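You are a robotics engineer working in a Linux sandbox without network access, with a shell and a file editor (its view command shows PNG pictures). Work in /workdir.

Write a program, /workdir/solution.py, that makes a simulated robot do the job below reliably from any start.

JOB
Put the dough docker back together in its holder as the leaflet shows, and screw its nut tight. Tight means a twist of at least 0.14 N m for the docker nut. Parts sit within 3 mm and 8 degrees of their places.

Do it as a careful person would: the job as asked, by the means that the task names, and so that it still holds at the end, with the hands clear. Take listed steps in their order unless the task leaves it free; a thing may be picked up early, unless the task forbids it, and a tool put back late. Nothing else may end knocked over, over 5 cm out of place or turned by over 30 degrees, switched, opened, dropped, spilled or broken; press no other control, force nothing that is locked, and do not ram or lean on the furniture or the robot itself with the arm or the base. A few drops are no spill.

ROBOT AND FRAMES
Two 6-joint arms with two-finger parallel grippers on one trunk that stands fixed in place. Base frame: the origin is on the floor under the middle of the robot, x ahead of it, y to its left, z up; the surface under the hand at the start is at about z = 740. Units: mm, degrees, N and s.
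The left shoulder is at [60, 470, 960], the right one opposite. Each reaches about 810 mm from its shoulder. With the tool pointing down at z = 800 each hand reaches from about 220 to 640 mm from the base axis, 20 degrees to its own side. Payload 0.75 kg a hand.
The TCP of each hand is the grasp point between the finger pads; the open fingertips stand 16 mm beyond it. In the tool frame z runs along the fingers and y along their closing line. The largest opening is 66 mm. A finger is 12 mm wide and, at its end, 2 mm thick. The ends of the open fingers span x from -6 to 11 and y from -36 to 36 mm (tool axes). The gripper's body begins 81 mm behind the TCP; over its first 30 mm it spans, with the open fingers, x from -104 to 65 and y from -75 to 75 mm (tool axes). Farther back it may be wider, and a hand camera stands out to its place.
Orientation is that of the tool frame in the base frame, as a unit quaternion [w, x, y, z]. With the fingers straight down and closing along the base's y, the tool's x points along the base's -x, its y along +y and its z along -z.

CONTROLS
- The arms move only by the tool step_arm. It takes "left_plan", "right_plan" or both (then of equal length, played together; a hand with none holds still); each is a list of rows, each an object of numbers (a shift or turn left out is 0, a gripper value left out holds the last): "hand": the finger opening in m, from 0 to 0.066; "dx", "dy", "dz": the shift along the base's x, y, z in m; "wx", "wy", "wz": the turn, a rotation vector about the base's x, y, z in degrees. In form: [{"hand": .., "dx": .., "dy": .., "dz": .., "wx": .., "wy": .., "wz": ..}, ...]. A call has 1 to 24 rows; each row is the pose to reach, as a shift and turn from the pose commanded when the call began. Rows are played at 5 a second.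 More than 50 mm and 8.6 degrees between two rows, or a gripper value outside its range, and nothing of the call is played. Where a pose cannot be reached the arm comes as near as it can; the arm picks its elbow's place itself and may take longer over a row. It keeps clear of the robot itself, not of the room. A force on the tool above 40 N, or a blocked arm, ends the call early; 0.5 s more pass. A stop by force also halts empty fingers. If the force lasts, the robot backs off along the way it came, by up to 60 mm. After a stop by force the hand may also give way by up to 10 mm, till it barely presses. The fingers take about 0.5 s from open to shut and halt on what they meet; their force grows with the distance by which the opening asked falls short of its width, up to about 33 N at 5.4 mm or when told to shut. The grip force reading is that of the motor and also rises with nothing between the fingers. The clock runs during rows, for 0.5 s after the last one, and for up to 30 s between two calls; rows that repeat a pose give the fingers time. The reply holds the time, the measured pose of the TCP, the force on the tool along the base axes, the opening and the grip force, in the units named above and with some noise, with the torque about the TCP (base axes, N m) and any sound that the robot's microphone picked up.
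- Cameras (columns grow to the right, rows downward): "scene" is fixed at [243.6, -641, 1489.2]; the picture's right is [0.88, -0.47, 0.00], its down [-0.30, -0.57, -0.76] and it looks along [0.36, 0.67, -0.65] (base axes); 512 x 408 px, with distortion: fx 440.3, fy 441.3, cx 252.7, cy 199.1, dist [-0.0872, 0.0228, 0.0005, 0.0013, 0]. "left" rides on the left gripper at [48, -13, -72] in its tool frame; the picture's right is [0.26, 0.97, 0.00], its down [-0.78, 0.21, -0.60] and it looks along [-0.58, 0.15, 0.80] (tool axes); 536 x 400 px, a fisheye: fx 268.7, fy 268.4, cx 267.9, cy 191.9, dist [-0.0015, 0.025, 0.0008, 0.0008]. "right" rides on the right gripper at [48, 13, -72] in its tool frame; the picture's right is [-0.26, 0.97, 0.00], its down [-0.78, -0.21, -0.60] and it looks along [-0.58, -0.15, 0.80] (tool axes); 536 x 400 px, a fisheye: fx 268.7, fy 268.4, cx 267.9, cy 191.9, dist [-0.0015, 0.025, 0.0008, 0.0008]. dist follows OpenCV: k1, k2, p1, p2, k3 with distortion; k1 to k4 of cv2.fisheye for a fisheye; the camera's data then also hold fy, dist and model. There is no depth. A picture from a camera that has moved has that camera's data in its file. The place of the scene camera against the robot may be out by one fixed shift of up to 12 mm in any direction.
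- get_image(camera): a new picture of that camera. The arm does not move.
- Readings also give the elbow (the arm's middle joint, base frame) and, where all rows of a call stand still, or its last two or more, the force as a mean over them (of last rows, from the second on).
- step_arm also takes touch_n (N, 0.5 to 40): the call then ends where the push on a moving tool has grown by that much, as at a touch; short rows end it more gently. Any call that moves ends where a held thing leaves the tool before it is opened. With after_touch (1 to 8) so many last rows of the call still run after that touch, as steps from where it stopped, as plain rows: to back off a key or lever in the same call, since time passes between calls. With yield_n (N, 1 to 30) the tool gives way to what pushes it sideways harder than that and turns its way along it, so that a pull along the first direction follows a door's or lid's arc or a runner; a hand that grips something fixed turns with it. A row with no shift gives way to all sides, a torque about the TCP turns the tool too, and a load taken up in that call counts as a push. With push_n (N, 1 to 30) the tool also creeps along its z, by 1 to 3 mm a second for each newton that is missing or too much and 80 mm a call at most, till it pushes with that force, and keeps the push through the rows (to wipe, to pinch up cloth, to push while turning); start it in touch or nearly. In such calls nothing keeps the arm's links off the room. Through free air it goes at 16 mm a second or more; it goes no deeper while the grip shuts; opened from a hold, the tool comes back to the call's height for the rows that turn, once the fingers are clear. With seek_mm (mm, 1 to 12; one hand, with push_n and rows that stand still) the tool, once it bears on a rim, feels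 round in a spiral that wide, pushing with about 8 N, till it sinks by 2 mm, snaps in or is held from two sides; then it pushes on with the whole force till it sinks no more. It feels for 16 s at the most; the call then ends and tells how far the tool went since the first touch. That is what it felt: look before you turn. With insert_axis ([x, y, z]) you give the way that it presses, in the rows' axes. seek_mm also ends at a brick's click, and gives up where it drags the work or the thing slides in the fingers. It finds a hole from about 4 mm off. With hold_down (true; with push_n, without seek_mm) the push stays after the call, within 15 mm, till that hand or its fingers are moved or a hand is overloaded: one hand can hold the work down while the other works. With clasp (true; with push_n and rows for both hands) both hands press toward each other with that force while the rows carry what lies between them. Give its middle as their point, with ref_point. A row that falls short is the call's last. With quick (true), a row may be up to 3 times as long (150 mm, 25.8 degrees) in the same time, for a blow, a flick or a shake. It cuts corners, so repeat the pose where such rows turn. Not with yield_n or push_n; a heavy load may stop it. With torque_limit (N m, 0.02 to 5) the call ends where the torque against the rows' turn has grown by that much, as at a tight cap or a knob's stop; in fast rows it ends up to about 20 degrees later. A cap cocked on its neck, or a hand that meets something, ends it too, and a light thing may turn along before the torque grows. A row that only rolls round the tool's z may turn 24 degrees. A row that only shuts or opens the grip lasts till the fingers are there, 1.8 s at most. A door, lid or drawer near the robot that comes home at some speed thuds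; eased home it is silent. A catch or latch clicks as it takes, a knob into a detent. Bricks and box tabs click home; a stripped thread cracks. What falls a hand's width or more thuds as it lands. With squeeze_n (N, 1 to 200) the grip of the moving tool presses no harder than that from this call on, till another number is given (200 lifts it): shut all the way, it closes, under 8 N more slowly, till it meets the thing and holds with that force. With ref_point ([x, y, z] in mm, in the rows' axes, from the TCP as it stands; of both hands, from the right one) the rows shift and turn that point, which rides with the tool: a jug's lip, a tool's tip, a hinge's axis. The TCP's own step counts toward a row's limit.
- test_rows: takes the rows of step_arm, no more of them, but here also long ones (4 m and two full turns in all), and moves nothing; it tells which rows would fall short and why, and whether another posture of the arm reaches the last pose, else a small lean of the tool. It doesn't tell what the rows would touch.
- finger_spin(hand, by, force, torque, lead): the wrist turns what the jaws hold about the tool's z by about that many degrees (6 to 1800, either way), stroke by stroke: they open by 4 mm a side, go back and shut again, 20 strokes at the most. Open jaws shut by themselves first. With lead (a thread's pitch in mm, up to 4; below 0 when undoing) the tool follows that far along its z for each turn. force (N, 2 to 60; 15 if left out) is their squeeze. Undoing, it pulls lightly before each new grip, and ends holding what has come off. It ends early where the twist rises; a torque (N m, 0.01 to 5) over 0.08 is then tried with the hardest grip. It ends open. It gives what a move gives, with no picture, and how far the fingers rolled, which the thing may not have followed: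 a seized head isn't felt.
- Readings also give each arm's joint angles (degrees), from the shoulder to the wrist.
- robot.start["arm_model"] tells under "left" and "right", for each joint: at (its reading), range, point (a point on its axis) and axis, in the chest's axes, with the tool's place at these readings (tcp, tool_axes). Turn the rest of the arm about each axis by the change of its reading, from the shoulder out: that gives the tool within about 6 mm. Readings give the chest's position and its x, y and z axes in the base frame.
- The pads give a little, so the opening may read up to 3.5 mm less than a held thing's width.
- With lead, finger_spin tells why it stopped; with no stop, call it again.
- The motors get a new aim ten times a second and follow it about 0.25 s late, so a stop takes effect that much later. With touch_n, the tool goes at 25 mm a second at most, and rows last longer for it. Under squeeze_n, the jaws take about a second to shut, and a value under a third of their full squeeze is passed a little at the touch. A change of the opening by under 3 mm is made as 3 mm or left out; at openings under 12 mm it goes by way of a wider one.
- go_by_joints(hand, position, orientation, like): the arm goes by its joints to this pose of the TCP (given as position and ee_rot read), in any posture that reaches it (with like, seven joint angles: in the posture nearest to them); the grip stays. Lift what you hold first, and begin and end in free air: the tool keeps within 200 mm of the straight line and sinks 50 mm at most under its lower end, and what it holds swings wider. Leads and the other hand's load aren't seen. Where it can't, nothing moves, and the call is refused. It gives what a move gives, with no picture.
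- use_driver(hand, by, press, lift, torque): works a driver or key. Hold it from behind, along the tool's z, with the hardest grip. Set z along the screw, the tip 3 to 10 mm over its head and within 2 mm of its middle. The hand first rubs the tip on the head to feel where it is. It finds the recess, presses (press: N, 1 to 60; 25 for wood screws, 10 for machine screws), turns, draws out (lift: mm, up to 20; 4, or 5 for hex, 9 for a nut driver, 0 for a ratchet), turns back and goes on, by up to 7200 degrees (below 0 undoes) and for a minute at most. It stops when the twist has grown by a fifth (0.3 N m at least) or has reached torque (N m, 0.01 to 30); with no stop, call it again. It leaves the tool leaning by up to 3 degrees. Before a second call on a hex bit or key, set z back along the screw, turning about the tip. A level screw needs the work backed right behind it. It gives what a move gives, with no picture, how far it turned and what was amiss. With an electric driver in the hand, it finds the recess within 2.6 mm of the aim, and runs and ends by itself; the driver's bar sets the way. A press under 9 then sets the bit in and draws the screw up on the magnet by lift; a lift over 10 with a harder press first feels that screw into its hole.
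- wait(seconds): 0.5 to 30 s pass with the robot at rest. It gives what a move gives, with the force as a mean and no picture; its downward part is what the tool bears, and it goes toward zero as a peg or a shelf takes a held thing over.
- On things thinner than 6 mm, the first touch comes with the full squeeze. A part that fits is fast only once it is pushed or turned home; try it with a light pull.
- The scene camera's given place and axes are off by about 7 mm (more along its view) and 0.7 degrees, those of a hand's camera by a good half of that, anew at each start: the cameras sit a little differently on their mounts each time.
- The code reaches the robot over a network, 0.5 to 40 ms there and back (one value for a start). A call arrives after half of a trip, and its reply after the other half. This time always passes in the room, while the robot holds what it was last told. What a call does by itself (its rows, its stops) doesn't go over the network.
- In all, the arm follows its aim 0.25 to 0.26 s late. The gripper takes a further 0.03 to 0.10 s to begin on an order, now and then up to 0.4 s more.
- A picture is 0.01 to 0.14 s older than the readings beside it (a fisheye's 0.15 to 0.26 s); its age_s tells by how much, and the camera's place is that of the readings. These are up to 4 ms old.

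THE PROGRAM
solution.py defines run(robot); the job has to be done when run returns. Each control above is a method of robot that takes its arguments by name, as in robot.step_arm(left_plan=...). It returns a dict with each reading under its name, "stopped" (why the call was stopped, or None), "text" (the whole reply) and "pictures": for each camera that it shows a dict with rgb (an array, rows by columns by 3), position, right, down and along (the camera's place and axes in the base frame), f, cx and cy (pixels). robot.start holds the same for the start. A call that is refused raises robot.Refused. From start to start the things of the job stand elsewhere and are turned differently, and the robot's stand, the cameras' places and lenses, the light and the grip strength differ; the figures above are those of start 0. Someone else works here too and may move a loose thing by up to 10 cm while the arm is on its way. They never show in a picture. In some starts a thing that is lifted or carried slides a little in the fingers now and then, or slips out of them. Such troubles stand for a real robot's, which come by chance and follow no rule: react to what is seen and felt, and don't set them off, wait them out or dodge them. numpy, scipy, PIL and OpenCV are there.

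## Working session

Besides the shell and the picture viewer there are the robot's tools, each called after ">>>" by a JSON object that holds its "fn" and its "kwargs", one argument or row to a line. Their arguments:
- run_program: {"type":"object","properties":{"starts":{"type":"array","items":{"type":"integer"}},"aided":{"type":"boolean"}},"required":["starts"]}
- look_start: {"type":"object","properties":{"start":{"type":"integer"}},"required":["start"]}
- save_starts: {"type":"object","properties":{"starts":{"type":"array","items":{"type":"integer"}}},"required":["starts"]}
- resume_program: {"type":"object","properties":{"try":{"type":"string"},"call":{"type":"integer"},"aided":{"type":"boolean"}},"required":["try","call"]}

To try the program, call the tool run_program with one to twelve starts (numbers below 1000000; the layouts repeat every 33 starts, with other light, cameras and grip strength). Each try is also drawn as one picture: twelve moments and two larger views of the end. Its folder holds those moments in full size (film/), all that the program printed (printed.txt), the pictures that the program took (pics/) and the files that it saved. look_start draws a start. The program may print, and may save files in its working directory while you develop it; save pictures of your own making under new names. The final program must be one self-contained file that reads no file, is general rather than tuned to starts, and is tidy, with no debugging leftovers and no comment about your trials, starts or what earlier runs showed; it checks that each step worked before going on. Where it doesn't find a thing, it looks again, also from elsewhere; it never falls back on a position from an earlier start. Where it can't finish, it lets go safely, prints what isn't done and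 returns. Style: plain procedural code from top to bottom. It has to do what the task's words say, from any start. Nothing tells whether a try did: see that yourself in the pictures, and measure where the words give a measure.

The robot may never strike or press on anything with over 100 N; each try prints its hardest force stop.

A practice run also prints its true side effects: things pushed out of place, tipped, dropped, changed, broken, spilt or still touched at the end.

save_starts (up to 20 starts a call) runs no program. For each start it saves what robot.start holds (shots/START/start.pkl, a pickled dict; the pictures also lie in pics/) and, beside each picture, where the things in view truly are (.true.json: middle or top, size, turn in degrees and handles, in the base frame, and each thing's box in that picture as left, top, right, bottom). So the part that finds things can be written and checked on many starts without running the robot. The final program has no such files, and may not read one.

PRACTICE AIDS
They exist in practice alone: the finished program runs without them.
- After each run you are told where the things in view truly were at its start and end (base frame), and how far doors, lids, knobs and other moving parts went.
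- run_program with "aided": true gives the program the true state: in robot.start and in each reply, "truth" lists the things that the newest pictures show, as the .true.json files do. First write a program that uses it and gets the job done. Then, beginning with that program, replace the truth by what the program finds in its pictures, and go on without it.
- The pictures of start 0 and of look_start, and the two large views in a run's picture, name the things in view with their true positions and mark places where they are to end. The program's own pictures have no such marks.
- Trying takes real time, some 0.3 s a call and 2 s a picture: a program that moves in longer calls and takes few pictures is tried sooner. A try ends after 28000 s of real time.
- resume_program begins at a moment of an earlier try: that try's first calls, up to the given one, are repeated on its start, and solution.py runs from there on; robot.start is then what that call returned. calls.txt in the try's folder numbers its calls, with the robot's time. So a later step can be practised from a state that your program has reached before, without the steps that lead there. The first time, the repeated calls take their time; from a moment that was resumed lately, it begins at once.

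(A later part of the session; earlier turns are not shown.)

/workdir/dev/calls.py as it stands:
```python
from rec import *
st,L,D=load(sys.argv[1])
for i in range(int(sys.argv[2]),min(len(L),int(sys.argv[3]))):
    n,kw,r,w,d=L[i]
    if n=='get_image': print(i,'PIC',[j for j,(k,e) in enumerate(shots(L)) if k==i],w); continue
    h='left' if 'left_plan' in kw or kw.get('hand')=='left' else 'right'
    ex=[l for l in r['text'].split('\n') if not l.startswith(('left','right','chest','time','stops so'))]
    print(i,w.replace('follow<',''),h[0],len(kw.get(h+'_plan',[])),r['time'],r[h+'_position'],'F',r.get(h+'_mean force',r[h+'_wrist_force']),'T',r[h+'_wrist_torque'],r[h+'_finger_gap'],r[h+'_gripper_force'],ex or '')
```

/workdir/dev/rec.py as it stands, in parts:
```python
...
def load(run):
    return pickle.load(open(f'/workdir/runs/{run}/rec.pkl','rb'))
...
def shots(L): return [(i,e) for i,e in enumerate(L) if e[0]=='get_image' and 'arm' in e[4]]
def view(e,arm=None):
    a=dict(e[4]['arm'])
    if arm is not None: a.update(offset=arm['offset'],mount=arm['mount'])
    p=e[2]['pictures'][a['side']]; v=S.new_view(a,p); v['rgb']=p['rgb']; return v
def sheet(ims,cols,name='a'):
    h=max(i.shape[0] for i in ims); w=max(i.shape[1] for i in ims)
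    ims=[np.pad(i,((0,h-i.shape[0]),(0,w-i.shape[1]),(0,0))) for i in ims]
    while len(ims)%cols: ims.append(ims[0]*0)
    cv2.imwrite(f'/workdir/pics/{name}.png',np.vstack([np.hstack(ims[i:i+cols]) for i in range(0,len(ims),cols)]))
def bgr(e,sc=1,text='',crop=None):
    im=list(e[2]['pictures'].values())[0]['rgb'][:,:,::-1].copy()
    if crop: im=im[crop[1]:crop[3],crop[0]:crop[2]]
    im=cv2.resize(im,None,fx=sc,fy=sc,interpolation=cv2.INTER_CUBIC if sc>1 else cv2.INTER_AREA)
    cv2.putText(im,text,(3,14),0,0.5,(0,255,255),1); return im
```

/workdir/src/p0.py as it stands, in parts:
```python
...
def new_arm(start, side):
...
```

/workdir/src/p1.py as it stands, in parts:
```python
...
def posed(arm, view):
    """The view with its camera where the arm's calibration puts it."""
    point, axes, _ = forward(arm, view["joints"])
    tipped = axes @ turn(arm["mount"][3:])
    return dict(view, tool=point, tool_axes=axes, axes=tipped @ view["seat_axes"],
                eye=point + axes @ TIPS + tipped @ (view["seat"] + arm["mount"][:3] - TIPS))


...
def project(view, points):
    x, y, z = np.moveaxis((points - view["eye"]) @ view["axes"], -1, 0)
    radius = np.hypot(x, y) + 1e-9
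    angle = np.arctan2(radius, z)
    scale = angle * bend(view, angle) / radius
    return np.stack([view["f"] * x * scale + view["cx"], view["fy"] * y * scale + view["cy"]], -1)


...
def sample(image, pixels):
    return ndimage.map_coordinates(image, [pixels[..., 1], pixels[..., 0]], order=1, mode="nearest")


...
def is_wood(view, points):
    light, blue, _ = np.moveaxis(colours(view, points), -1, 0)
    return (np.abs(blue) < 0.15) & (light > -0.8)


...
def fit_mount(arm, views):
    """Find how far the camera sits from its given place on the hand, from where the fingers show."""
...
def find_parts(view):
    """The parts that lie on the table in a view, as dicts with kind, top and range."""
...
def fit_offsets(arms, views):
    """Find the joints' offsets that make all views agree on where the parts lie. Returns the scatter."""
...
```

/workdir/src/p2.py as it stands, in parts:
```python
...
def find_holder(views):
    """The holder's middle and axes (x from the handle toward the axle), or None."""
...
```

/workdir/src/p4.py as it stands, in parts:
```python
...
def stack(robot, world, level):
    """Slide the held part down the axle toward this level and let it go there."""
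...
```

>>> {"fn": "run_program", "kwargs": {
  "starts": [33,36,37,38,39,40,41,42,43,44,46,47],
  "aided": true
}}

```text
start 33: the program crashed; ended at 79 s after 50 calls; force stops 0; side effects: none; picture: runs/022_start33/film.png
truly, at the start (base frame, mm): pin wheel middle [366.0, 165.0, 747.0], turned -92.0 degrees; docker spacer middle [481.0, -79.0, 746.0], turned -116.0 degrees; pin wheel middle [455.0, 217.0, 747.0], turned -82.0 degrees; docker spacer middle [428.0, -136.0, 746.0], turned -67.0 degrees; pin wheel middle [549.0, 232.0, 747.0], turned -68.0 degrees; docker spacer middle [490.0, -133.0, 746.0], turned -85.0 degrees; pin wheel middle [645.0, 244.0, 747.0], turned -49.0 degrees; docker spacer middle [416.0, -190.0, 746.0], turned -70.0 degrees; pin wheel middle [679.0, 387.0, 747.0], turned -16.0 degrees; end collar middle [635.0, -178.0, 744.0], turned -83.0 degrees; docker nut middle [518.0, -279.0, 749.0], turned -98.0 degrees; docker frame middle [570.0, -18.0, 836.0], turned -90.0 degrees
truly, at the end (base frame, mm): pin wheel middle [353.0, 167.0, 747.0], turned -20.0 degrees; docker spacer middle [481.0, -79.0, 746.0], turned -116.0 degrees; pin wheel middle [237.0, 221.0, 747.0], turned 131.0 degrees; docker spacer middle [428.0, -136.0, 746.0], turned -67.0 degrees; pin wheel middle [549.0, 232.0, 747.0], turned -68.0 degrees; docker spacer middle [490.0, -133.0, 746.0], turned -85.0 degrees; pin wheel middle [645.0, 244.0, 747.0], turned -49.0 degrees; docker spacer middle [416.0, -190.0, 746.0], turned -70.0 degrees; pin wheel middle [679.0, 387.0, 747.0], turned -16.0 degrees; end collar middle [635.0, -178.0, 744.0], turned -83.0 degrees; docker nut middle [518.0, -279.0, 749.0], turned -98.0 degrees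; docker frame middle [571.0, -18.0, 836.0], turned -90.0 degrees
Traceback (most recent call last):
  File "solution.py", line 1035, in run
    try: _run(_Rec(robot))
         ~~~~^^^^^^^^^^^^^
  File "solution.py", line 962, in run
    undone = assemble(robot, world)
  File "solution.py", line 990, in assemble
    if LOG[-1][2]['time'] > 620: break
       ~~~~~~~~~~^^^^^^^^
KeyError: 'time'

start 36: the program ran to its end; ended at 130 s after 78 calls; force stops 0; side effects: none; picture: runs/022_start36/film.png
truly, at the start (base frame, mm): pin wheel middle [444.0, 196.0, 747.0], turned -112.0 degrees; docker spacer middle [442.0, 11.0, 746.0], turned -102.0 degrees; pin wheel middle [355.0, 263.0, 747.0], turned -74.0 degrees; docker spacer middle [434.0, -35.0, 746.0], turned -58.0 degrees; pin wheel middle [568.0, 276.0, 747.0], turned -90.0 degrees; docker spacer middle [377.0, -103.0, 746.0], turned -83.0 degrees; pin wheel middle [583.0, 199.0, 747.0], turned -52.0 degrees; docker spacer middle [425.0, -131.0, 746.0], turned -75.0 degrees; pin wheel middle [649.0, 377.0, 747.0], turned -48.0 degrees; end collar middle [619.0, -181.0, 744.0], turned -116.0 degrees; docker nut middle [566.0, -341.0, 749.0], turned -104.0 degrees; docker frame middle [570.0, -18.0, 836.0], turned -90.0 degrees
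truly, at the end (base frame, mm): pin wheel middle [444.0, 196.0, 747.0], turned -112.0 degrees; docker spacer middle [442.0, 11.0, 746.0], turned -102.0 degrees; pin wheel middle [355.0, 263.0, 747.0], turned -74.0 degrees; docker spacer middle [434.0, -35.0, 746.0], turned -58.0 degrees; pin wheel middle [568.0, 276.0, 747.0], turned -90.0 degrees; docker spacer middle [377.0, -103.0, 746.0], turned -83.0 degrees; pin wheel middle [583.0, 199.0, 747.0], turned -52.0 degrees; docker spacer middle [425.0, -131.0, 746.0], turned -75.0 degrees; pin wheel middle [649.0, 377.0, 747.0], turned -48.0 degrees; docker nut middle [566.0, -341.0, 749.0], turned -104.0 degrees; docker frame middle [570.0, -18.0, 836.0], turned -90.0 degrees; leaflet middle [847.0, 86.0, 873.0], turned -104.0 degrees
Not done: x

start 37: the program crashed; ended at 78 s after 50 calls; force stops 0; side effects: none; picture: runs/022_start37/film.png
truly, at the start (base frame, mm): pin wheel middle [451.0, 160.0, 747.0], turned -119.0 degrees; docker spacer middle [470.0, 36.0, 746.0], turned -59.0 degrees; pin wheel middle [461.0, 336.0, 747.0], turned -95.0 degrees; docker spacer middle [457.0, -166.0, 746.0], turned -100.0 degrees; pin wheel middle [559.0, 249.0, 747.0], turned -71.0 degrees; docker spacer middle [396.0, -145.0, 746.0], turned -70.0 degrees; pin wheel middle [647.0, 193.0, 747.0], turned -53.0 degrees; docker spacer middle [593.0, -239.0, 746.0], turned -113.0 degrees; pin wheel middle [685.0, 361.0, 747.0], turned -59.0 degrees; end collar middle [582.0, -179.0, 744.0], turned -91.0 degrees; docker nut middle [376.0, -233.0, 749.0], turned -101.0 degrees; docker frame middle [570.0, -18.0, 836.0], turned -90.0 degrees
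truly, at the end (base frame, mm): pin wheel middle [455.0, 137.0, 747.0], turned -39.0 degrees; docker spacer middle [470.0, 36.0, 746.0], turned -59.0 degrees; pin wheel middle [461.0, 336.0, 747.0], turned -95.0 degrees; docker spacer middle [457.0, -166.0, 746.0], turned -100.0 degrees; pin wheel middle [559.0, 249.0, 747.0], turned -71.0 degrees; docker spacer middle [396.0, -145.0, 746.0], turned -70.0 degrees; pin wheel middle [647.0, 193.0, 747.0], turned -53.0 degrees; docker spacer middle [593.0, -239.0, 746.0], turned -113.0 degrees; pin wheel middle [685.0, 361.0, 747.0], turned -59.0 degrees; end collar middle [582.0, -179.0, 744.0], turned -91.0 degrees; docker nut middle [376.0, -233.0, 749.0], turned -101.0 degrees; docker frame middle [570.0, -18.0, 836.0], turned -90.0 degrees
Traceback (most recent call last):
  File "solution.py", line 1035, in run
    try: _run(_Rec(robot))
         ~~~~^^^^^^^^^^^^^
  File "solution.py", line 962, in run
    undone = assemble(robot, world)
  File "solution.py", line 990, in assemble
    if LOG[-1][2]['time'] > 620: break
       ~~~~~~~~~~^^^^^^^^
KeyError: 'time'

start 38: the program crashed; ended at 75 s after 48 calls; force stops 0; side effects: none; picture: runs/022_start38/film.png
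truly, at the start (base frame, mm): pin wheel middle [379.0, 169.0, 747.0], turned -94.0 degrees; docker spacer middle [425.0, -61.0, 746.0], turned -94.0 degrees; pin wheel middle [426.0, 303.0, 747.0], turned -107.0 degrees; docker spacer middle [487.0, -90.0, 746.0], turned -84.0 degrees; pin wheel middle [525.0, 273.0, 747.0], turned -76.0 degrees; docker spacer middle [509.0, -270.0, 746.0], turned -99.0 degrees; pin wheel middle [620.0, 206.0, 747.0], turned -57.0 degrees; docker spacer middle [626.0, -199.0, 746.0], turned -97.0 degrees; pin wheel middle [555.0, 364.0, 747.0], turned 5.0 degrees; end collar middle [707.0, -217.0, 744.0], turned -103.0 degrees; docker nut middle [398.0, -285.0, 749.0], turned -110.0 degrees; docker frame middle [570.0, -18.0, 836.0], turned -90.0 degrees
truly, at the end (base frame, mm): pin wheel middle [379.0, 169.0, 747.0], turned -94.0 degrees; docker spacer middle [425.0, -61.0, 746.0], turned -94.0 degrees; pin wheel middle [426.0, 303.0, 747.0], turned -107.0 degrees; docker spacer middle [487.0, -90.0, 746.0], turned -84.0 degrees; pin wheel middle [549.0, 161.0, 747.0], turned -99.0 degrees; docker spacer middle [509.0, -270.0, 746.0], turned -99.0 degrees; pin wheel middle [620.0, 206.0, 747.0], turned -57.0 degrees; docker spacer middle [626.0, -199.0, 746.0], turned -97.0 degrees; pin wheel middle [555.0, 364.0, 747.0], turned 5.0 degrees; end collar middle [707.0, -217.0, 744.0], turned -103.0 degrees; docker nut middle [398.0, -285.0, 749.0], turned -110.0 degrees; docker frame middle [570.0, -18.0, 836.0], turned -90.0 degrees
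Traceback (most recent call last):
  File "solution.py", line 1035, in run
    try: _run(_Rec(robot))
         ~~~~^^^^^^^^^^^^^
  File "solution.py", line 962, in run
    undone = assemble(robot, world)
  File "solution.py", line 990, in assemble
    if LOG[-1][2]['time'] > 620: break
       ~~~~~~~~~~^^^^^^^^
KeyError: 'time'

start 39: the program crashed; ended at 76 s after 47 calls; force stops 0; side effects: none; picture: runs/022_start39/film.png
truly, at the start (base frame, mm): pin wheel middle [431.0, 187.0, 747.0], turned -71.0 degrees; docker spacer middle [533.0, -182.0, 746.0], turned -96.0 degrees; pin wheel middle [463.0, 286.0, 747.0], turned -39.0 degrees; docker spacer middle [443.0, -97.0, 746.0], turned -55.0 degrees; pin wheel middle [558.0, 223.0, 747.0], turned -69.0 degrees; docker spacer middle [417.0, -196.0, 746.0], turned -88.0 degrees; pin wheel middle [652.0, 258.0, 747.0], turned -36.0 degrees; docker spacer middle [489.0, -194.0, 746.0], turned -72.0 degrees; pin wheel middle [694.0, 379.0, 747.0], turned 4.0 degrees; end collar middle [671.0, -201.0, 744.0], turned -117.0 degrees; docker nut middle [624.0, -320.0, 749.0], turned -58.0 degrees; docker frame middle [570.0, -18.0, 836.0], turned -90.0 degrees
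truly, at the end (base frame, mm): pin wheel middle [431.0, 187.0, 747.0], turned -71.0 degrees; docker spacer middle [533.0, -182.0, 746.0], turned -96.0 degrees; pin wheel middle [463.0, 286.0, 747.0], turned -39.0 degrees; docker spacer middle [443.0, -97.0, 746.0], turned -55.0 degrees; pin wheel middle [558.0, 223.0, 747.0], turned -69.0 degrees; docker spacer middle [417.0, -196.0, 746.0], turned -88.0 degrees; pin wheel middle [480.0, 149.0, 747.0], turned -61.0 degrees; docker spacer middle [489.0, -194.0, 746.0], turned -72.0 degrees; pin wheel middle [694.0, 379.0, 747.0], turned 4.0 degrees; end collar middle [671.0, -201.0, 744.0], turned -117.0 degrees; docker nut middle [624.0, -320.0, 749.0], turned -58.0 degrees; docker frame middle [570.0, -18.0, 836.0], turned -90.0 degrees
Traceback (most recent call last):
  File "solution.py", line 1035, in run
    try: _run(_Rec(robot))
         ~~~~^^^^^^^^^^^^^
  File "solution.py", line 962, in run
    undone = assemble(robot, world)
  File "solution.py", line 990, in assemble
    if LOG[-1][2]['time'] > 620: break
       ~~~~~~~~~~^^^^^^^^
KeyError: 'time'

start 40: the program crashed; ended at 75 s after 48 calls; force stops 0; side effects: none; picture: runs/022_start40/film.png
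truly, at the start (base frame, mm): pin wheel middle [396.0, 86.0, 747.0], turned -105.0 degrees; docker spacer middle [445.0, -54.0, 746.0], turned -66.0 degrees; pin wheel middle [442.0, 227.0, 747.0], turned -83.0 degrees; docker spacer middle [530.0, -166.0, 746.0], turned -117.0 degrees; pin wheel middle [551.0, 229.0, 747.0], turned -87.0 degrees; docker spacer middle [356.0, -111.0, 746.0], turned -59.0 degrees; pin wheel middle [674.0, 224.0, 747.0], turned -41.0 degrees; docker spacer middle [460.0, -133.0, 746.0], turned -55.0 degrees; pin wheel middle [550.0, 362.0, 747.0], turned -6.0 degrees; end collar middle [714.0, -196.0, 744.0], turned -67.0 degrees; docker nut middle [605.0, -332.0, 749.0], turned -86.0 degrees; docker frame middle [570.0, -18.0, 836.0], turned -90.0 degrees
truly, at the end (base frame, mm): pin wheel middle [396.0, 86.0, 747.0], turned -105.0 degrees; docker spacer middle [445.0, -54.0, 746.0], turned -66.0 degrees; pin wheel middle [442.0, 227.0, 747.0], turned -83.0 degrees; docker spacer middle [530.0, -166.0, 746.0], turned -117.0 degrees; pin wheel middle [481.0, 144.0, 747.0], turned -90.0 degrees; docker spacer middle [356.0, -111.0, 746.0], turned -59.0 degrees; pin wheel middle [674.0, 224.0, 747.0], turned -41.0 degrees; docker spacer middle [460.0, -133.0, 746.0], turned -55.0 degrees; pin wheel middle [550.0, 362.0, 747.0], turned -6.0 degrees; end collar middle [714.0, -196.0, 744.0], turned -67.0 degrees; docker nut middle [605.0, -332.0, 749.0], turned -86.0 degrees; docker frame middle [570.0, -18.0, 836.0], turned -90.0 degrees
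Traceback (most recent call last):
  File "solution.py", line 1035, in run
    try: _run(_Rec(robot))
         ~~~~^^^^^^^^^^^^^
  File "solution.py", line 962, in run
    undone = assemble(robot, world)
  File "solution.py", line 990, in assemble
    if LOG[-1][2]['time'] > 620: break
       ~~~~~~~~~~^^^^^^^^
KeyError: 'time'

start 41: the program crashed; ended at 81 s after 50 calls; force stops 0; side effects: none; picture: runs/022_start41/film.png
truly, at the start (base frame, mm): pin wheel middle [394.0, 153.0, 747.0], turned -81.0 degrees; docker spacer middle [572.0, -179.0, 746.0], turned -74.0 degrees; pin wheel middle [424.0, 351.0, 747.0], turned -98.0 degrees; docker spacer middle [479.0, -106.0, 746.0], turned -113.0 degrees; pin wheel middle [542.0, 266.0, 747.0], turned -86.0 degrees; docker spacer middle [460.0, -181.0, 746.0], turned -101.0 degrees; pin wheel middle [635.0, 255.0, 747.0], turned -47.0 degrees; docker spacer middle [432.0, -96.0, 746.0], turned -75.0 degrees; pin wheel middle [671.0, 389.0, 747.0], turned -34.0 degrees; end collar middle [643.0, -145.0, 744.0], turned -125.0 degrees; docker nut middle [525.0, -313.0, 749.0], turned -66.0 degrees; docker frame middle [570.0, -18.0, 836.0], turned -90.0 degrees
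truly, at the end (base frame, mm): pin wheel middle [394.0, 153.0, 747.0], turned -81.0 degrees; docker spacer middle [572.0, -179.0, 746.0], turned -74.0 degrees; pin wheel middle [424.0, 351.0, 747.0], turned -98.0 degrees; docker spacer middle [479.0, -106.0, 746.0], turned -113.0 degrees; pin wheel middle [542.0, 266.0, 747.0], turned -86.0 degrees; docker spacer middle [460.0, -181.0, 746.0], turned -101.0 degrees; pin wheel middle [490.0, 119.0, 747.0], turned -58.0 degrees; docker spacer middle [432.0, -96.0, 746.0], turned -75.0 degrees; pin wheel middle [671.0, 389.0, 747.0], turned -34.0 degrees; end collar middle [643.0, -145.0, 744.0], turned -125.0 degrees; docker nut middle [525.0, -313.0, 749.0], turned -66.0 degrees; docker frame middle [570.0, -18.0, 836.0], turned -90.0 degrees
Traceback (most recent call last):
  File "solution.py", line 1035, in run
    try: _run(_Rec(robot))
         ~~~~^^^^^^^^^^^^^
  File "solution.py", line 962, in run
    undone = assemble(robot, world)
  File "solution.py", line 990, in assemble
    if LOG[-1][2]['time'] > 620: break
       ~~~~~~~~~~^^^^^^^^
KeyError: 'time'

start 42: the program crashed; ended at 81 s after 54 calls; force stops 0; side effects: none; picture: runs/022_start42/film.png
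truly, at the start (base frame, mm): pin wheel middle [476.0, 174.0, 747.0], turned -63.0 degrees; docker spacer middle [422.0, 10.0, 746.0], turned -82.0 degrees; pin wheel middle [358.0, 297.0, 747.0], turned -49.0 degrees; docker spacer middle [381.0, -71.0, 746.0], turned -107.0 degrees; pin wheel middle [474.0, 262.0, 747.0], turned -88.0 degrees; docker spacer middle [598.0, -232.0, 746.0], turned -99.0 degrees; pin wheel middle [579.0, 221.0, 747.0], turned -82.0 degrees; docker spacer middle [534.0, -177.0, 746.0], turned -109.0 degrees; pin wheel middle [683.0, 353.0, 747.0], turned -26.0 degrees; end collar middle [661.0, -202.0, 744.0], turned -69.0 degrees; docker nut middle [380.0, -187.0, 749.0], turned -74.0 degrees; docker frame middle [570.0, -18.0, 836.0], turned -90.0 degrees
truly, at the end (base frame, mm): pin wheel middle [397.0, 207.0, 747.0], turned -87.0 degrees; docker spacer middle [422.0, 10.0, 746.0], turned -82.0 degrees; pin wheel middle [358.0, 297.0, 747.0], turned -49.0 degrees; docker spacer middle [381.0, -71.0, 746.0], turned -107.0 degrees; pin wheel middle [474.0, 262.0, 747.0], turned -88.0 degrees; docker spacer middle [598.0, -232.0, 746.0], turned -99.0 degrees; pin wheel middle [268.0, -452.0, 747.0], turned -123.0 degrees; docker spacer middle [534.0, -177.0, 746.0], turned -109.0 degrees; pin wheel middle [683.0, 353.0, 747.0], turned -26.0 degrees; end collar middle [661.0, -202.0, 744.0], turned -69.0 degrees; docker nut middle [380.0, -187.0, 749.0], turned -74.0 degrees; docker frame middle [570.0, -18.0, 836.0], turned -90.0 degrees
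Traceback (most recent call last):
  File "solution.py", line 1035, in run
    try: _run(_Rec(robot))
         ~~~~^^^^^^^^^^^^^
  File "solution.py", line 962, in run
    undone = assemble(robot, world)
  File "solution.py", line 990, in assemble
    if LOG[-1][2]['time'] > 620: break
       ~~~~~~~~~~^^^^^^^^
KeyError: 'time'

start 43: the program crashed; ended at 76 s after 48 calls; force stops 0; side effects: none; picture: runs/022_start43/film.png
truly, at the start (base frame, mm): pin wheel middle [424.0, 94.0, 747.0], turned -97.0 degrees; docker spacer middle [450.0, -32.0, 746.0], turned -77.0 degrees; pin wheel middle [351.0, 231.0, 747.0], turned -57.0 degrees; docker spacer middle [392.0, -102.0, 746.0], turned -98.0 degrees; pin wheel middle [450.0, 237.0, 747.0], turned -81.0 degrees; docker spacer middle [353.0, -148.0, 746.0], turned -77.0 degrees; pin wheel middle [555.0, 242.0, 747.0], turned -42.0 degrees; docker spacer middle [469.0, -190.0, 746.0], turned -75.0 degrees; pin wheel middle [728.0, 319.0, 747.0], turned -70.0 degrees; end collar middle [593.0, -174.0, 744.0], turned -119.0 degrees; docker nut middle [421.0, -262.0, 749.0], turned -72.0 degrees; docker frame middle [570.0, -18.0, 836.0], turned -90.0 degrees
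truly, at the end (base frame, mm): pin wheel middle [424.0, 94.0, 747.0], turned -97.0 degrees; docker spacer middle [450.0, -32.0, 746.0], turned -77.0 degrees; pin wheel middle [607.0, 244.0, 747.0], turned -51.0 degrees; docker spacer middle [392.0, -102.0, 746.0], turned -98.0 degrees; pin wheel middle [450.0, 237.0, 747.0], turned -81.0 degrees; docker spacer middle [353.0, -148.0, 746.0], turned -77.0 degrees; pin wheel middle [553.0, 251.0, 747.0], turned -47.0 degrees; docker spacer middle [469.0, -190.0, 746.0], turned -75.0 degrees; pin wheel middle [728.0, 319.0, 747.0], turned -70.0 degrees; end collar middle [593.0, -174.0, 744.0], turned -119.0 degrees; docker nut middle [421.0, -262.0, 749.0], turned -72.0 degrees; docker frame middle [570.0, -18.0, 836.0], turned -90.0 degrees
Traceback (most recent call last):
  File "solution.py", line 1035, in run
    try: _run(_Rec(robot))
         ~~~~^^^^^^^^^^^^^
  File "solution.py", line 962, in run
    undone = assemble(robot, world)
  File "solution.py", line 990, in assemble
    if LOG[-1][2]['time'] > 620: break
       ~~~~~~~~~~^^^^^^^^
KeyError: 'time'

start 44: the program crashed; ended at 79 s after 49 calls; force stops 0; side effects: none; picture: runs/022_start44/film.png
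truly, at the start (base frame, mm): pin wheel middle [422.0, 120.0, 747.0], turned -77.0 degrees; docker spacer middle [476.0, -11.0, 746.0], turned -86.0 degrees; pin wheel middle [398.0, 218.0, 747.0], turned -43.0 degrees; docker spacer middle [406.0, -25.0, 746.0], turned -73.0 degrees; pin wheel middle [495.0, 236.0, 747.0], turned -83.0 degrees; docker spacer middle [522.0, -271.0, 746.0], turned -70.0 degrees; pin wheel middle [590.0, 230.0, 747.0], turned -87.0 degrees; docker spacer middle [428.0, -227.0, 746.0], turned -125.0 degrees; pin wheel middle [608.0, 341.0, 747.0], turned -65.0 degrees; end collar middle [544.0, -173.0, 744.0], turned -67.0 degrees; docker nut middle [465.0, -309.0, 749.0], turned -95.0 degrees; docker frame middle [570.0, -18.0, 836.0], turned -90.0 degrees
truly, at the end (base frame, mm): pin wheel middle [422.0, 120.0, 747.0], turned -77.0 degrees; docker spacer middle [476.0, -11.0, 746.0], turned -86.0 degrees; pin wheel middle [398.0, 218.0, 747.0], turned -43.0 degrees; docker spacer middle [406.0, -25.0, 746.0], turned -73.0 degrees; pin wheel middle [495.0, 236.0, 747.0], turned -83.0 degrees; docker spacer middle [522.0, -271.0, 746.0], turned -70.0 degrees; pin wheel middle [590.0, 230.0, 747.0], turned -87.0 degrees; docker spacer middle [428.0, -227.0, 746.0], turned -125.0 degrees; pin wheel middle [492.0, 156.0, 747.0], turned -89.0 degrees; end collar middle [544.0, -173.0, 744.0], turned -67.0 degrees; docker nut middle [465.0, -309.0, 749.0], turned -95.0 degrees; docker frame middle [570.0, -18.0, 836.0], turned -90.0 degrees
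Traceback (most recent call last):
  File "solution.py", line 1035, in run
    try: _run(_Rec(robot))
         ~~~~^^^^^^^^^^^^^
  File "solution.py", line 962, in run
    undone = assemble(robot, world)
  File "solution.py", line 990, in assemble
    if LOG[-1][2]['time'] > 620: break
       ~~~~~~~~~~^^^^^^^^
KeyError: 'time'

start 46: the program crashed; ended at 77 s after 50 calls; force stops 0; side effects: none; picture: runs/022_start46/film.png
truly, at the start (base frame, mm): pin wheel middle [369.0, 155.0, 747.0], turned -74.0 degrees; docker spacer middle [456.0, 43.0, 746.0], turned -125.0 degrees; pin wheel middle [389.0, 297.0, 747.0], turned -112.0 degrees; docker spacer middle [410.0, -47.0, 746.0], turned -68.0 degrees; pin wheel middle [484.0, 277.0, 747.0], turned -57.0 degrees; docker spacer middle [365.0, -173.0, 746.0], turned -121.0 degrees; pin wheel middle [611.0, 209.0, 747.0], turned -45.0 degrees; docker spacer middle [577.0, -251.0, 746.0], turned -58.0 degrees; pin wheel middle [586.0, 397.0, 747.0], turned -59.0 degrees; end collar middle [563.0, -172.0, 744.0], turned -102.0 degrees; docker nut middle [517.0, -296.0, 749.0], turned -105.0 degrees; docker frame middle [570.0, -18.0, 836.0], turned -90.0 degrees
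truly, at the end (base frame, mm): pin wheel middle [471.0, 115.0, 747.0], turned -67.0 degrees; docker spacer middle [456.0, 43.0, 746.0], turned -125.0 degrees; pin wheel middle [389.0, 297.0, 747.0], turned -112.0 degrees; docker spacer middle [410.0, -47.0, 746.0], turned -68.0 degrees; pin wheel middle [484.0, 277.0, 747.0], turned -57.0 degrees; docker spacer middle [365.0, -173.0, 746.0], turned -121.0 degrees; pin wheel middle [611.0, 209.0, 747.0], turned -45.0 degrees; docker spacer middle [577.0, -251.0, 746.0], turned -58.0 degrees; pin wheel middle [586.0, 397.0, 747.0], turned -59.0 degrees; end collar middle [563.0, -172.0, 744.0], turned -102.0 degrees; docker nut middle [517.0, -296.0, 749.0], turned -105.0 degrees; docker frame middle [570.0, -18.0, 836.0], turned -90.0 degrees
Traceback (most recent call last):
  File "solution.py", line 1035, in run
    try: _run(_Rec(robot))
         ~~~~^^^^^^^^^^^^^
  File "solution.py", line 962, in run
    undone = assemble(robot, world)
  File "solution.py", line 990, in assemble
    if LOG[-1][2]['time'] > 620: break
       ~~~~~~~~~~^^^^^^^^
KeyError: 'time'

start 47: the program crashed; ended at 75 s after 47 calls; force stops 0; side effects: none; picture: runs/022_start47/film.png
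truly, at the start (base frame, mm): pin wheel middle [373.0, 185.0, 747.0], turned -58.0 degrees; docker spacer middle [501.0, -154.0, 746.0], turned -125.0 degrees; pin wheel middle [436.0, 293.0, 747.0], turned -58.0 degrees; docker spacer middle [463.0, -103.0, 746.0], turned -61.0 degrees; pin wheel middle [545.0, 218.0, 747.0], turned -86.0 degrees; docker spacer middle [504.0, -221.0, 746.0], turned -97.0 degrees; pin wheel middle [630.0, 242.0, 747.0], turned -38.0 degrees; docker spacer middle [666.0, -246.0, 746.0], turned -93.0 degrees; pin wheel middle [591.0, 373.0, 747.0], turned -4.0 degrees; end collar middle [592.0, -171.0, 744.0], turned -90.0 degrees; docker nut middle [378.0, -206.0, 749.0], turned -92.0 degrees; docker frame middle [570.0, -18.0, 836.0], turned -90.0 degrees
truly, at the end (base frame, mm): pin wheel middle [482.0, 105.0, 747.0], turned -63.0 degrees; docker spacer middle [501.0, -154.0, 746.0], turned -125.0 degrees; pin wheel middle [436.0, 293.0, 747.0], turned -58.0 degrees; docker spacer middle [463.0, -103.0, 746.0], turned -61.0 degrees; pin wheel middle [545.0, 218.0, 747.0], turned -86.0 degrees; docker spacer middle [504.0, -221.0, 746.0], turned -97.0 degrees; pin wheel middle [630.0, 242.0, 747.0], turned -38.0 degrees; docker spacer middle [666.0, -246.0, 746.0], turned -93.0 degrees; pin wheel middle [591.0, 373.0, 747.0], turned -4.0 degrees; end collar middle [592.0, -171.0, 744.0], turned -90.0 degrees; docker nut middle [378.0, -206.0, 749.0], turned -92.0 degrees; docker frame middle [570.0, -18.0, 836.0], turned -90.0 degrees
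Traceback (most recent call last):
  File "solution.py", line 1035, in run
    try: _run(_Rec(robot))
         ~~~~^^^^^^^^^^^^^
  File "solution.py", line 962, in run
    undone = assemble(robot, world)
  File "solution.py", line 990, in assemble
    if LOG[-1][2]['time'] > 620: break
       ~~~~~~~~~~^^^^^^^^
KeyError: 'time'
```

```bash
cd /workdir/dev; python3 calls.py 022_start36 0 90 | grep -v PIC | cut -c1-110 | tail -12; cat > an30.py <<'E'
from rec import *
st,L,D=load(sys.argv[1]); arms={s:S.new_arm(st,s) for s in('left','right')}
sh=[e for i,e in shots(L) if 'survey' in e[3]][:13]
views=[view(e,arms[e[4]['arm']['side']]) for e in sh]
for side,arm in arms.items(): S.fit_mount(arm,[v for v in views if v['side']==side]); print(arm['mount'])
views=[S.posed(arms[v['side']],v) for v in views]
print([len(S.find_parts(v)) for v in views])
print(S.fit_offsets(arms,views),[a['offset'] for a in arms.values()])
views=[S.posed(arms[v['side']],v) for v in views]
print(S.find_holder(views))
ims=[]
for e,v in zip(sh,views):
    im=bgr(e,1)
    for p in S.find_parts(v): cv2.putText(im,p['kind'][0],tuple(p['pixel'].astype(int)),0,0.8,(0,0,255),2)
    ims.append(cv2.resize(im,None,fx=0.7,fy=0.7))
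sheet(ims,5)
E
python3 an30.py 022_start36
```

```text
56 travel<survey<get_bearings<assemble r 13 92.4 [386.5, -128.4, 908.1] F [0.8, 0.5, -0.3] T [0.02, -0.01, 0.0
58 travel<survey<get_bearings<assemble r 11 95.2 [374.8, -294.5, 893.6] F [0.4, 0.6, 0.2] T [0.07, -0.02, -0.0
60 travel<survey<get_bearings<assemble r 7 97.2 [306.3, -346.6, 961.9] F [-0.7, 0.2, 0.1] T [0.08, -0.06, 0.01
62 travel<survey<get_bearings<assemble l 20 101.7 [387.2, 242.5, 1030.7] F [2.0, -1.3, 1.6] T [0.09, 0.09, 0.0
64 travel<survey<get_bearings<assemble l 22 106.7 [431.4, 59.5, 998.0] F [0.3, -2.0, 0.1] T [0.08, 0.02, 0.01]
66 travel<survey<get_bearings<assemble l 8 108.8 [537.9, 124.9, 988.0] F [-1.2, 1.3, -1.5] T [-0.05, -0.08, -0
68 travel<survey<get_bearings<assemble l 13 112.0 [585.9, 346.8, 964.0] F [-3.0, 0.0, -0.6] T [-0.03, -0.05, -
70 travel<survey<get_bearings<assemble l 15 115.6 [374.9, 506.6, 1005.6] F [0.3, -0.4, 0.8] T [-0.04, 0.05, 0.
72 travel<survey<get_bearings<assemble l 13 118.7 [397.3, 297.2, 889.5] F [0.0, -0.1, -0.9] T [0.06, -0.01, 0.
74 travel<survey<get_bearings<assemble l 6 120.5 [419.1, 300.2, 964.4] F [-0.4, 0.8, 0.9] T [-0.02, 0.04, 0.01
76 travel<park l 5 128.0 [452.5, 245.2, 948.9] F [1.2, -0.2, -0.7] T [-0.01, 0.06, 0.03] 66.0 0.2 
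77 travel<park r 7 129.9 [330.6, -401.2, 945.9] F [-0.1, 0.3, -1.2] T [-0.01, -0.04, 0.01] 66.0 0.0 
[-0.5 -0.9 -4.8  0.   0.   0. ]
[-1.7  1.5 -3.5  0.   0.   0. ]
[3, 2, 6, 4, 4, 7, 6, 4, 6, 2, 2, 5, 7]
1.0020699234008124 [array([ 1.2, -0.1, -0.1,  4.3,  0.7,  0.6]), array([ 1.4, -0.2, -0.2,  5.3, -1.8, -0.1])]
None
```

View /workdir/pics/a.png

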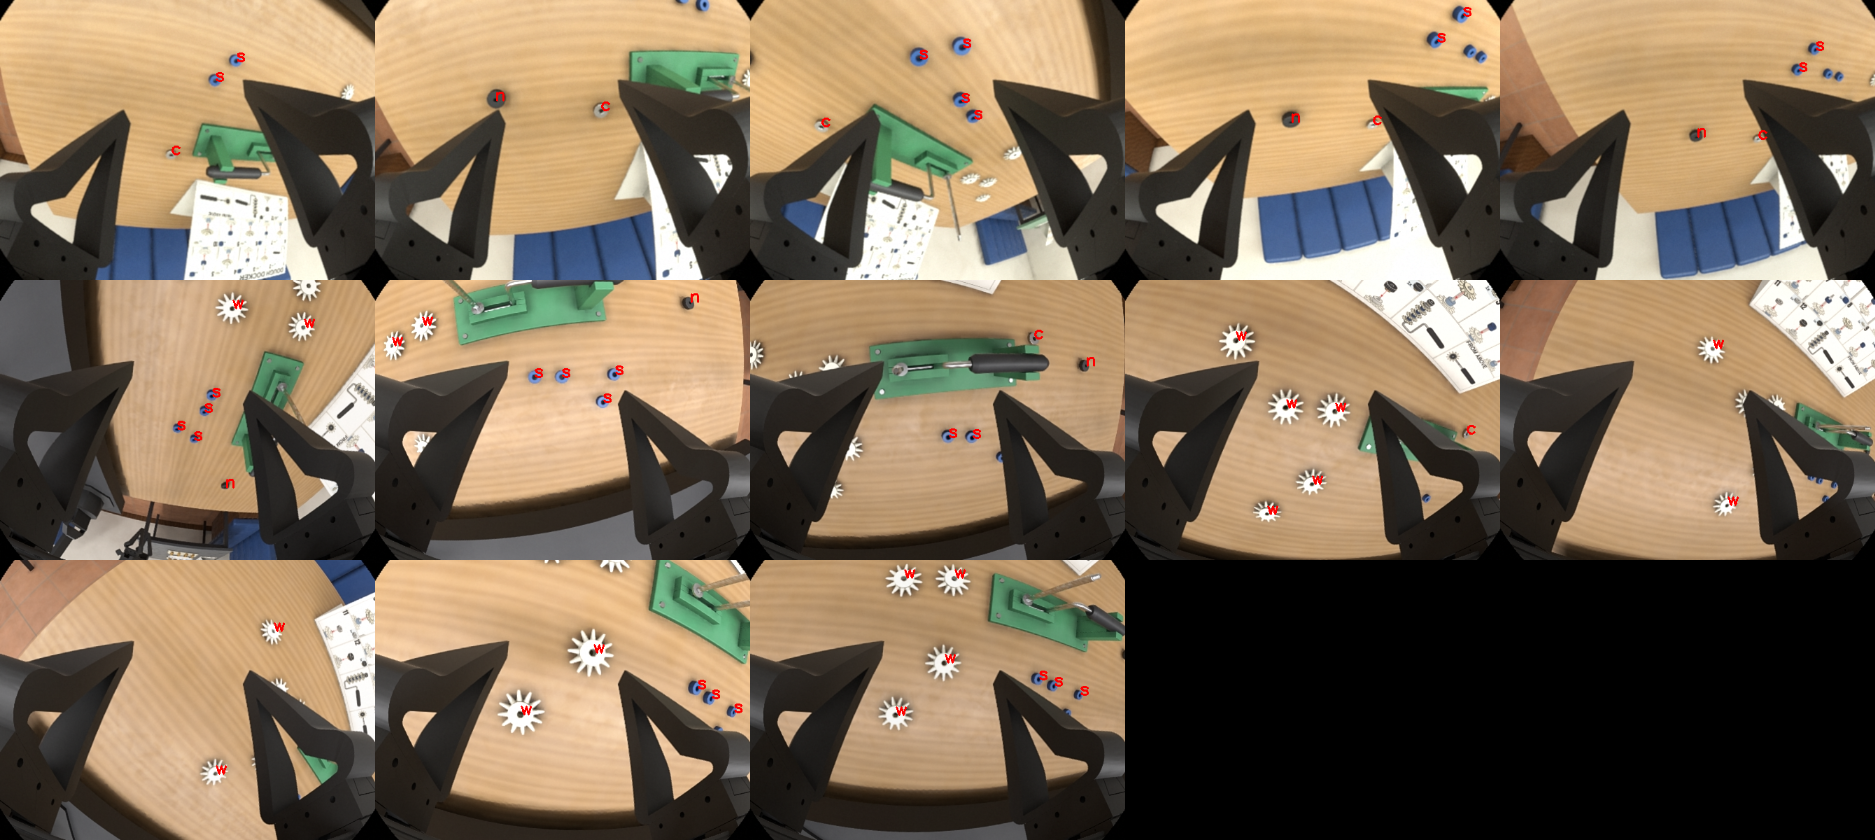

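```bash
cd /workdir/dev; cat > surv.py <<'E'
from rec import *
import os
def survey(run):
    f=f'/tmp/surv_{run}.pkl'
    st,L,D=load(run)
    sh=[e for i,e in shots(L) if 'get_bearings' in e[3]][:13]
    if os.path.exists(f): arms=pickle.load(open(f,'rb'))
    else:
        arms={s:S.new_arm(st,s) for s in('left','right')}
        views=[view(e,arms[e[4]['arm']['side']]) for e in sh]
        for side,arm in arms.items(): S.fit_mount(arm,[v for v in views if v['side']==side])
        S.fit_offsets(arms,[S.posed(arms[v['side']],v) for v in views]); pickle.dump(arms,open(f,'wb'))
    return arms,[view(e,arms[e[4]['arm']['side']]) for e in sh]
RUNS=[f'021_start{s}' for s in (0,1,2,4,5,6,7,8,9,10,11,12)]+[f'022_start{s}' for s in (33,36,37,38,39,40,41,42,43,44,46,47)]
E
cat > an31.py <<'E'
from surv import *
from multiprocessing import Pool
def one(run):
    arms,views=survey(run)
    x, y = np.mgrid[480:660:2.0, -180:180:2.0]
    plate = np.stack([x, y, np.full_like(x, 750)], -1)
    green, wood = np.zeros(x.shape, int), np.zeros(x.shape, int)
    for v in views:
        green += S.sample(v["green"], S.project(v, plate)) > 0.17
        wood += S.is_wood(v, plate)
    im=np.dstack([0*green,np.clip(green*30,0,255),np.clip(wood*50+(wood>0)*60,0,255)]).astype(np.uint8)
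    im=cv2.resize(im,None,fx=2,fy=2,interpolation=cv2.INTER_NEAREST); h=S.find_holder(views)
    cv2.putText(im,run+(' ok' if h else ' FAIL'),(3,14),0,0.5,(255,255,255),1); return im
with Pool(8) as p: sheet(p.map(one,RUNS),4)
E
nproc; time python3 an31.py
```

```text
2
real	0m30.487s
user	0m58.143s
sys	0m1.814s
```

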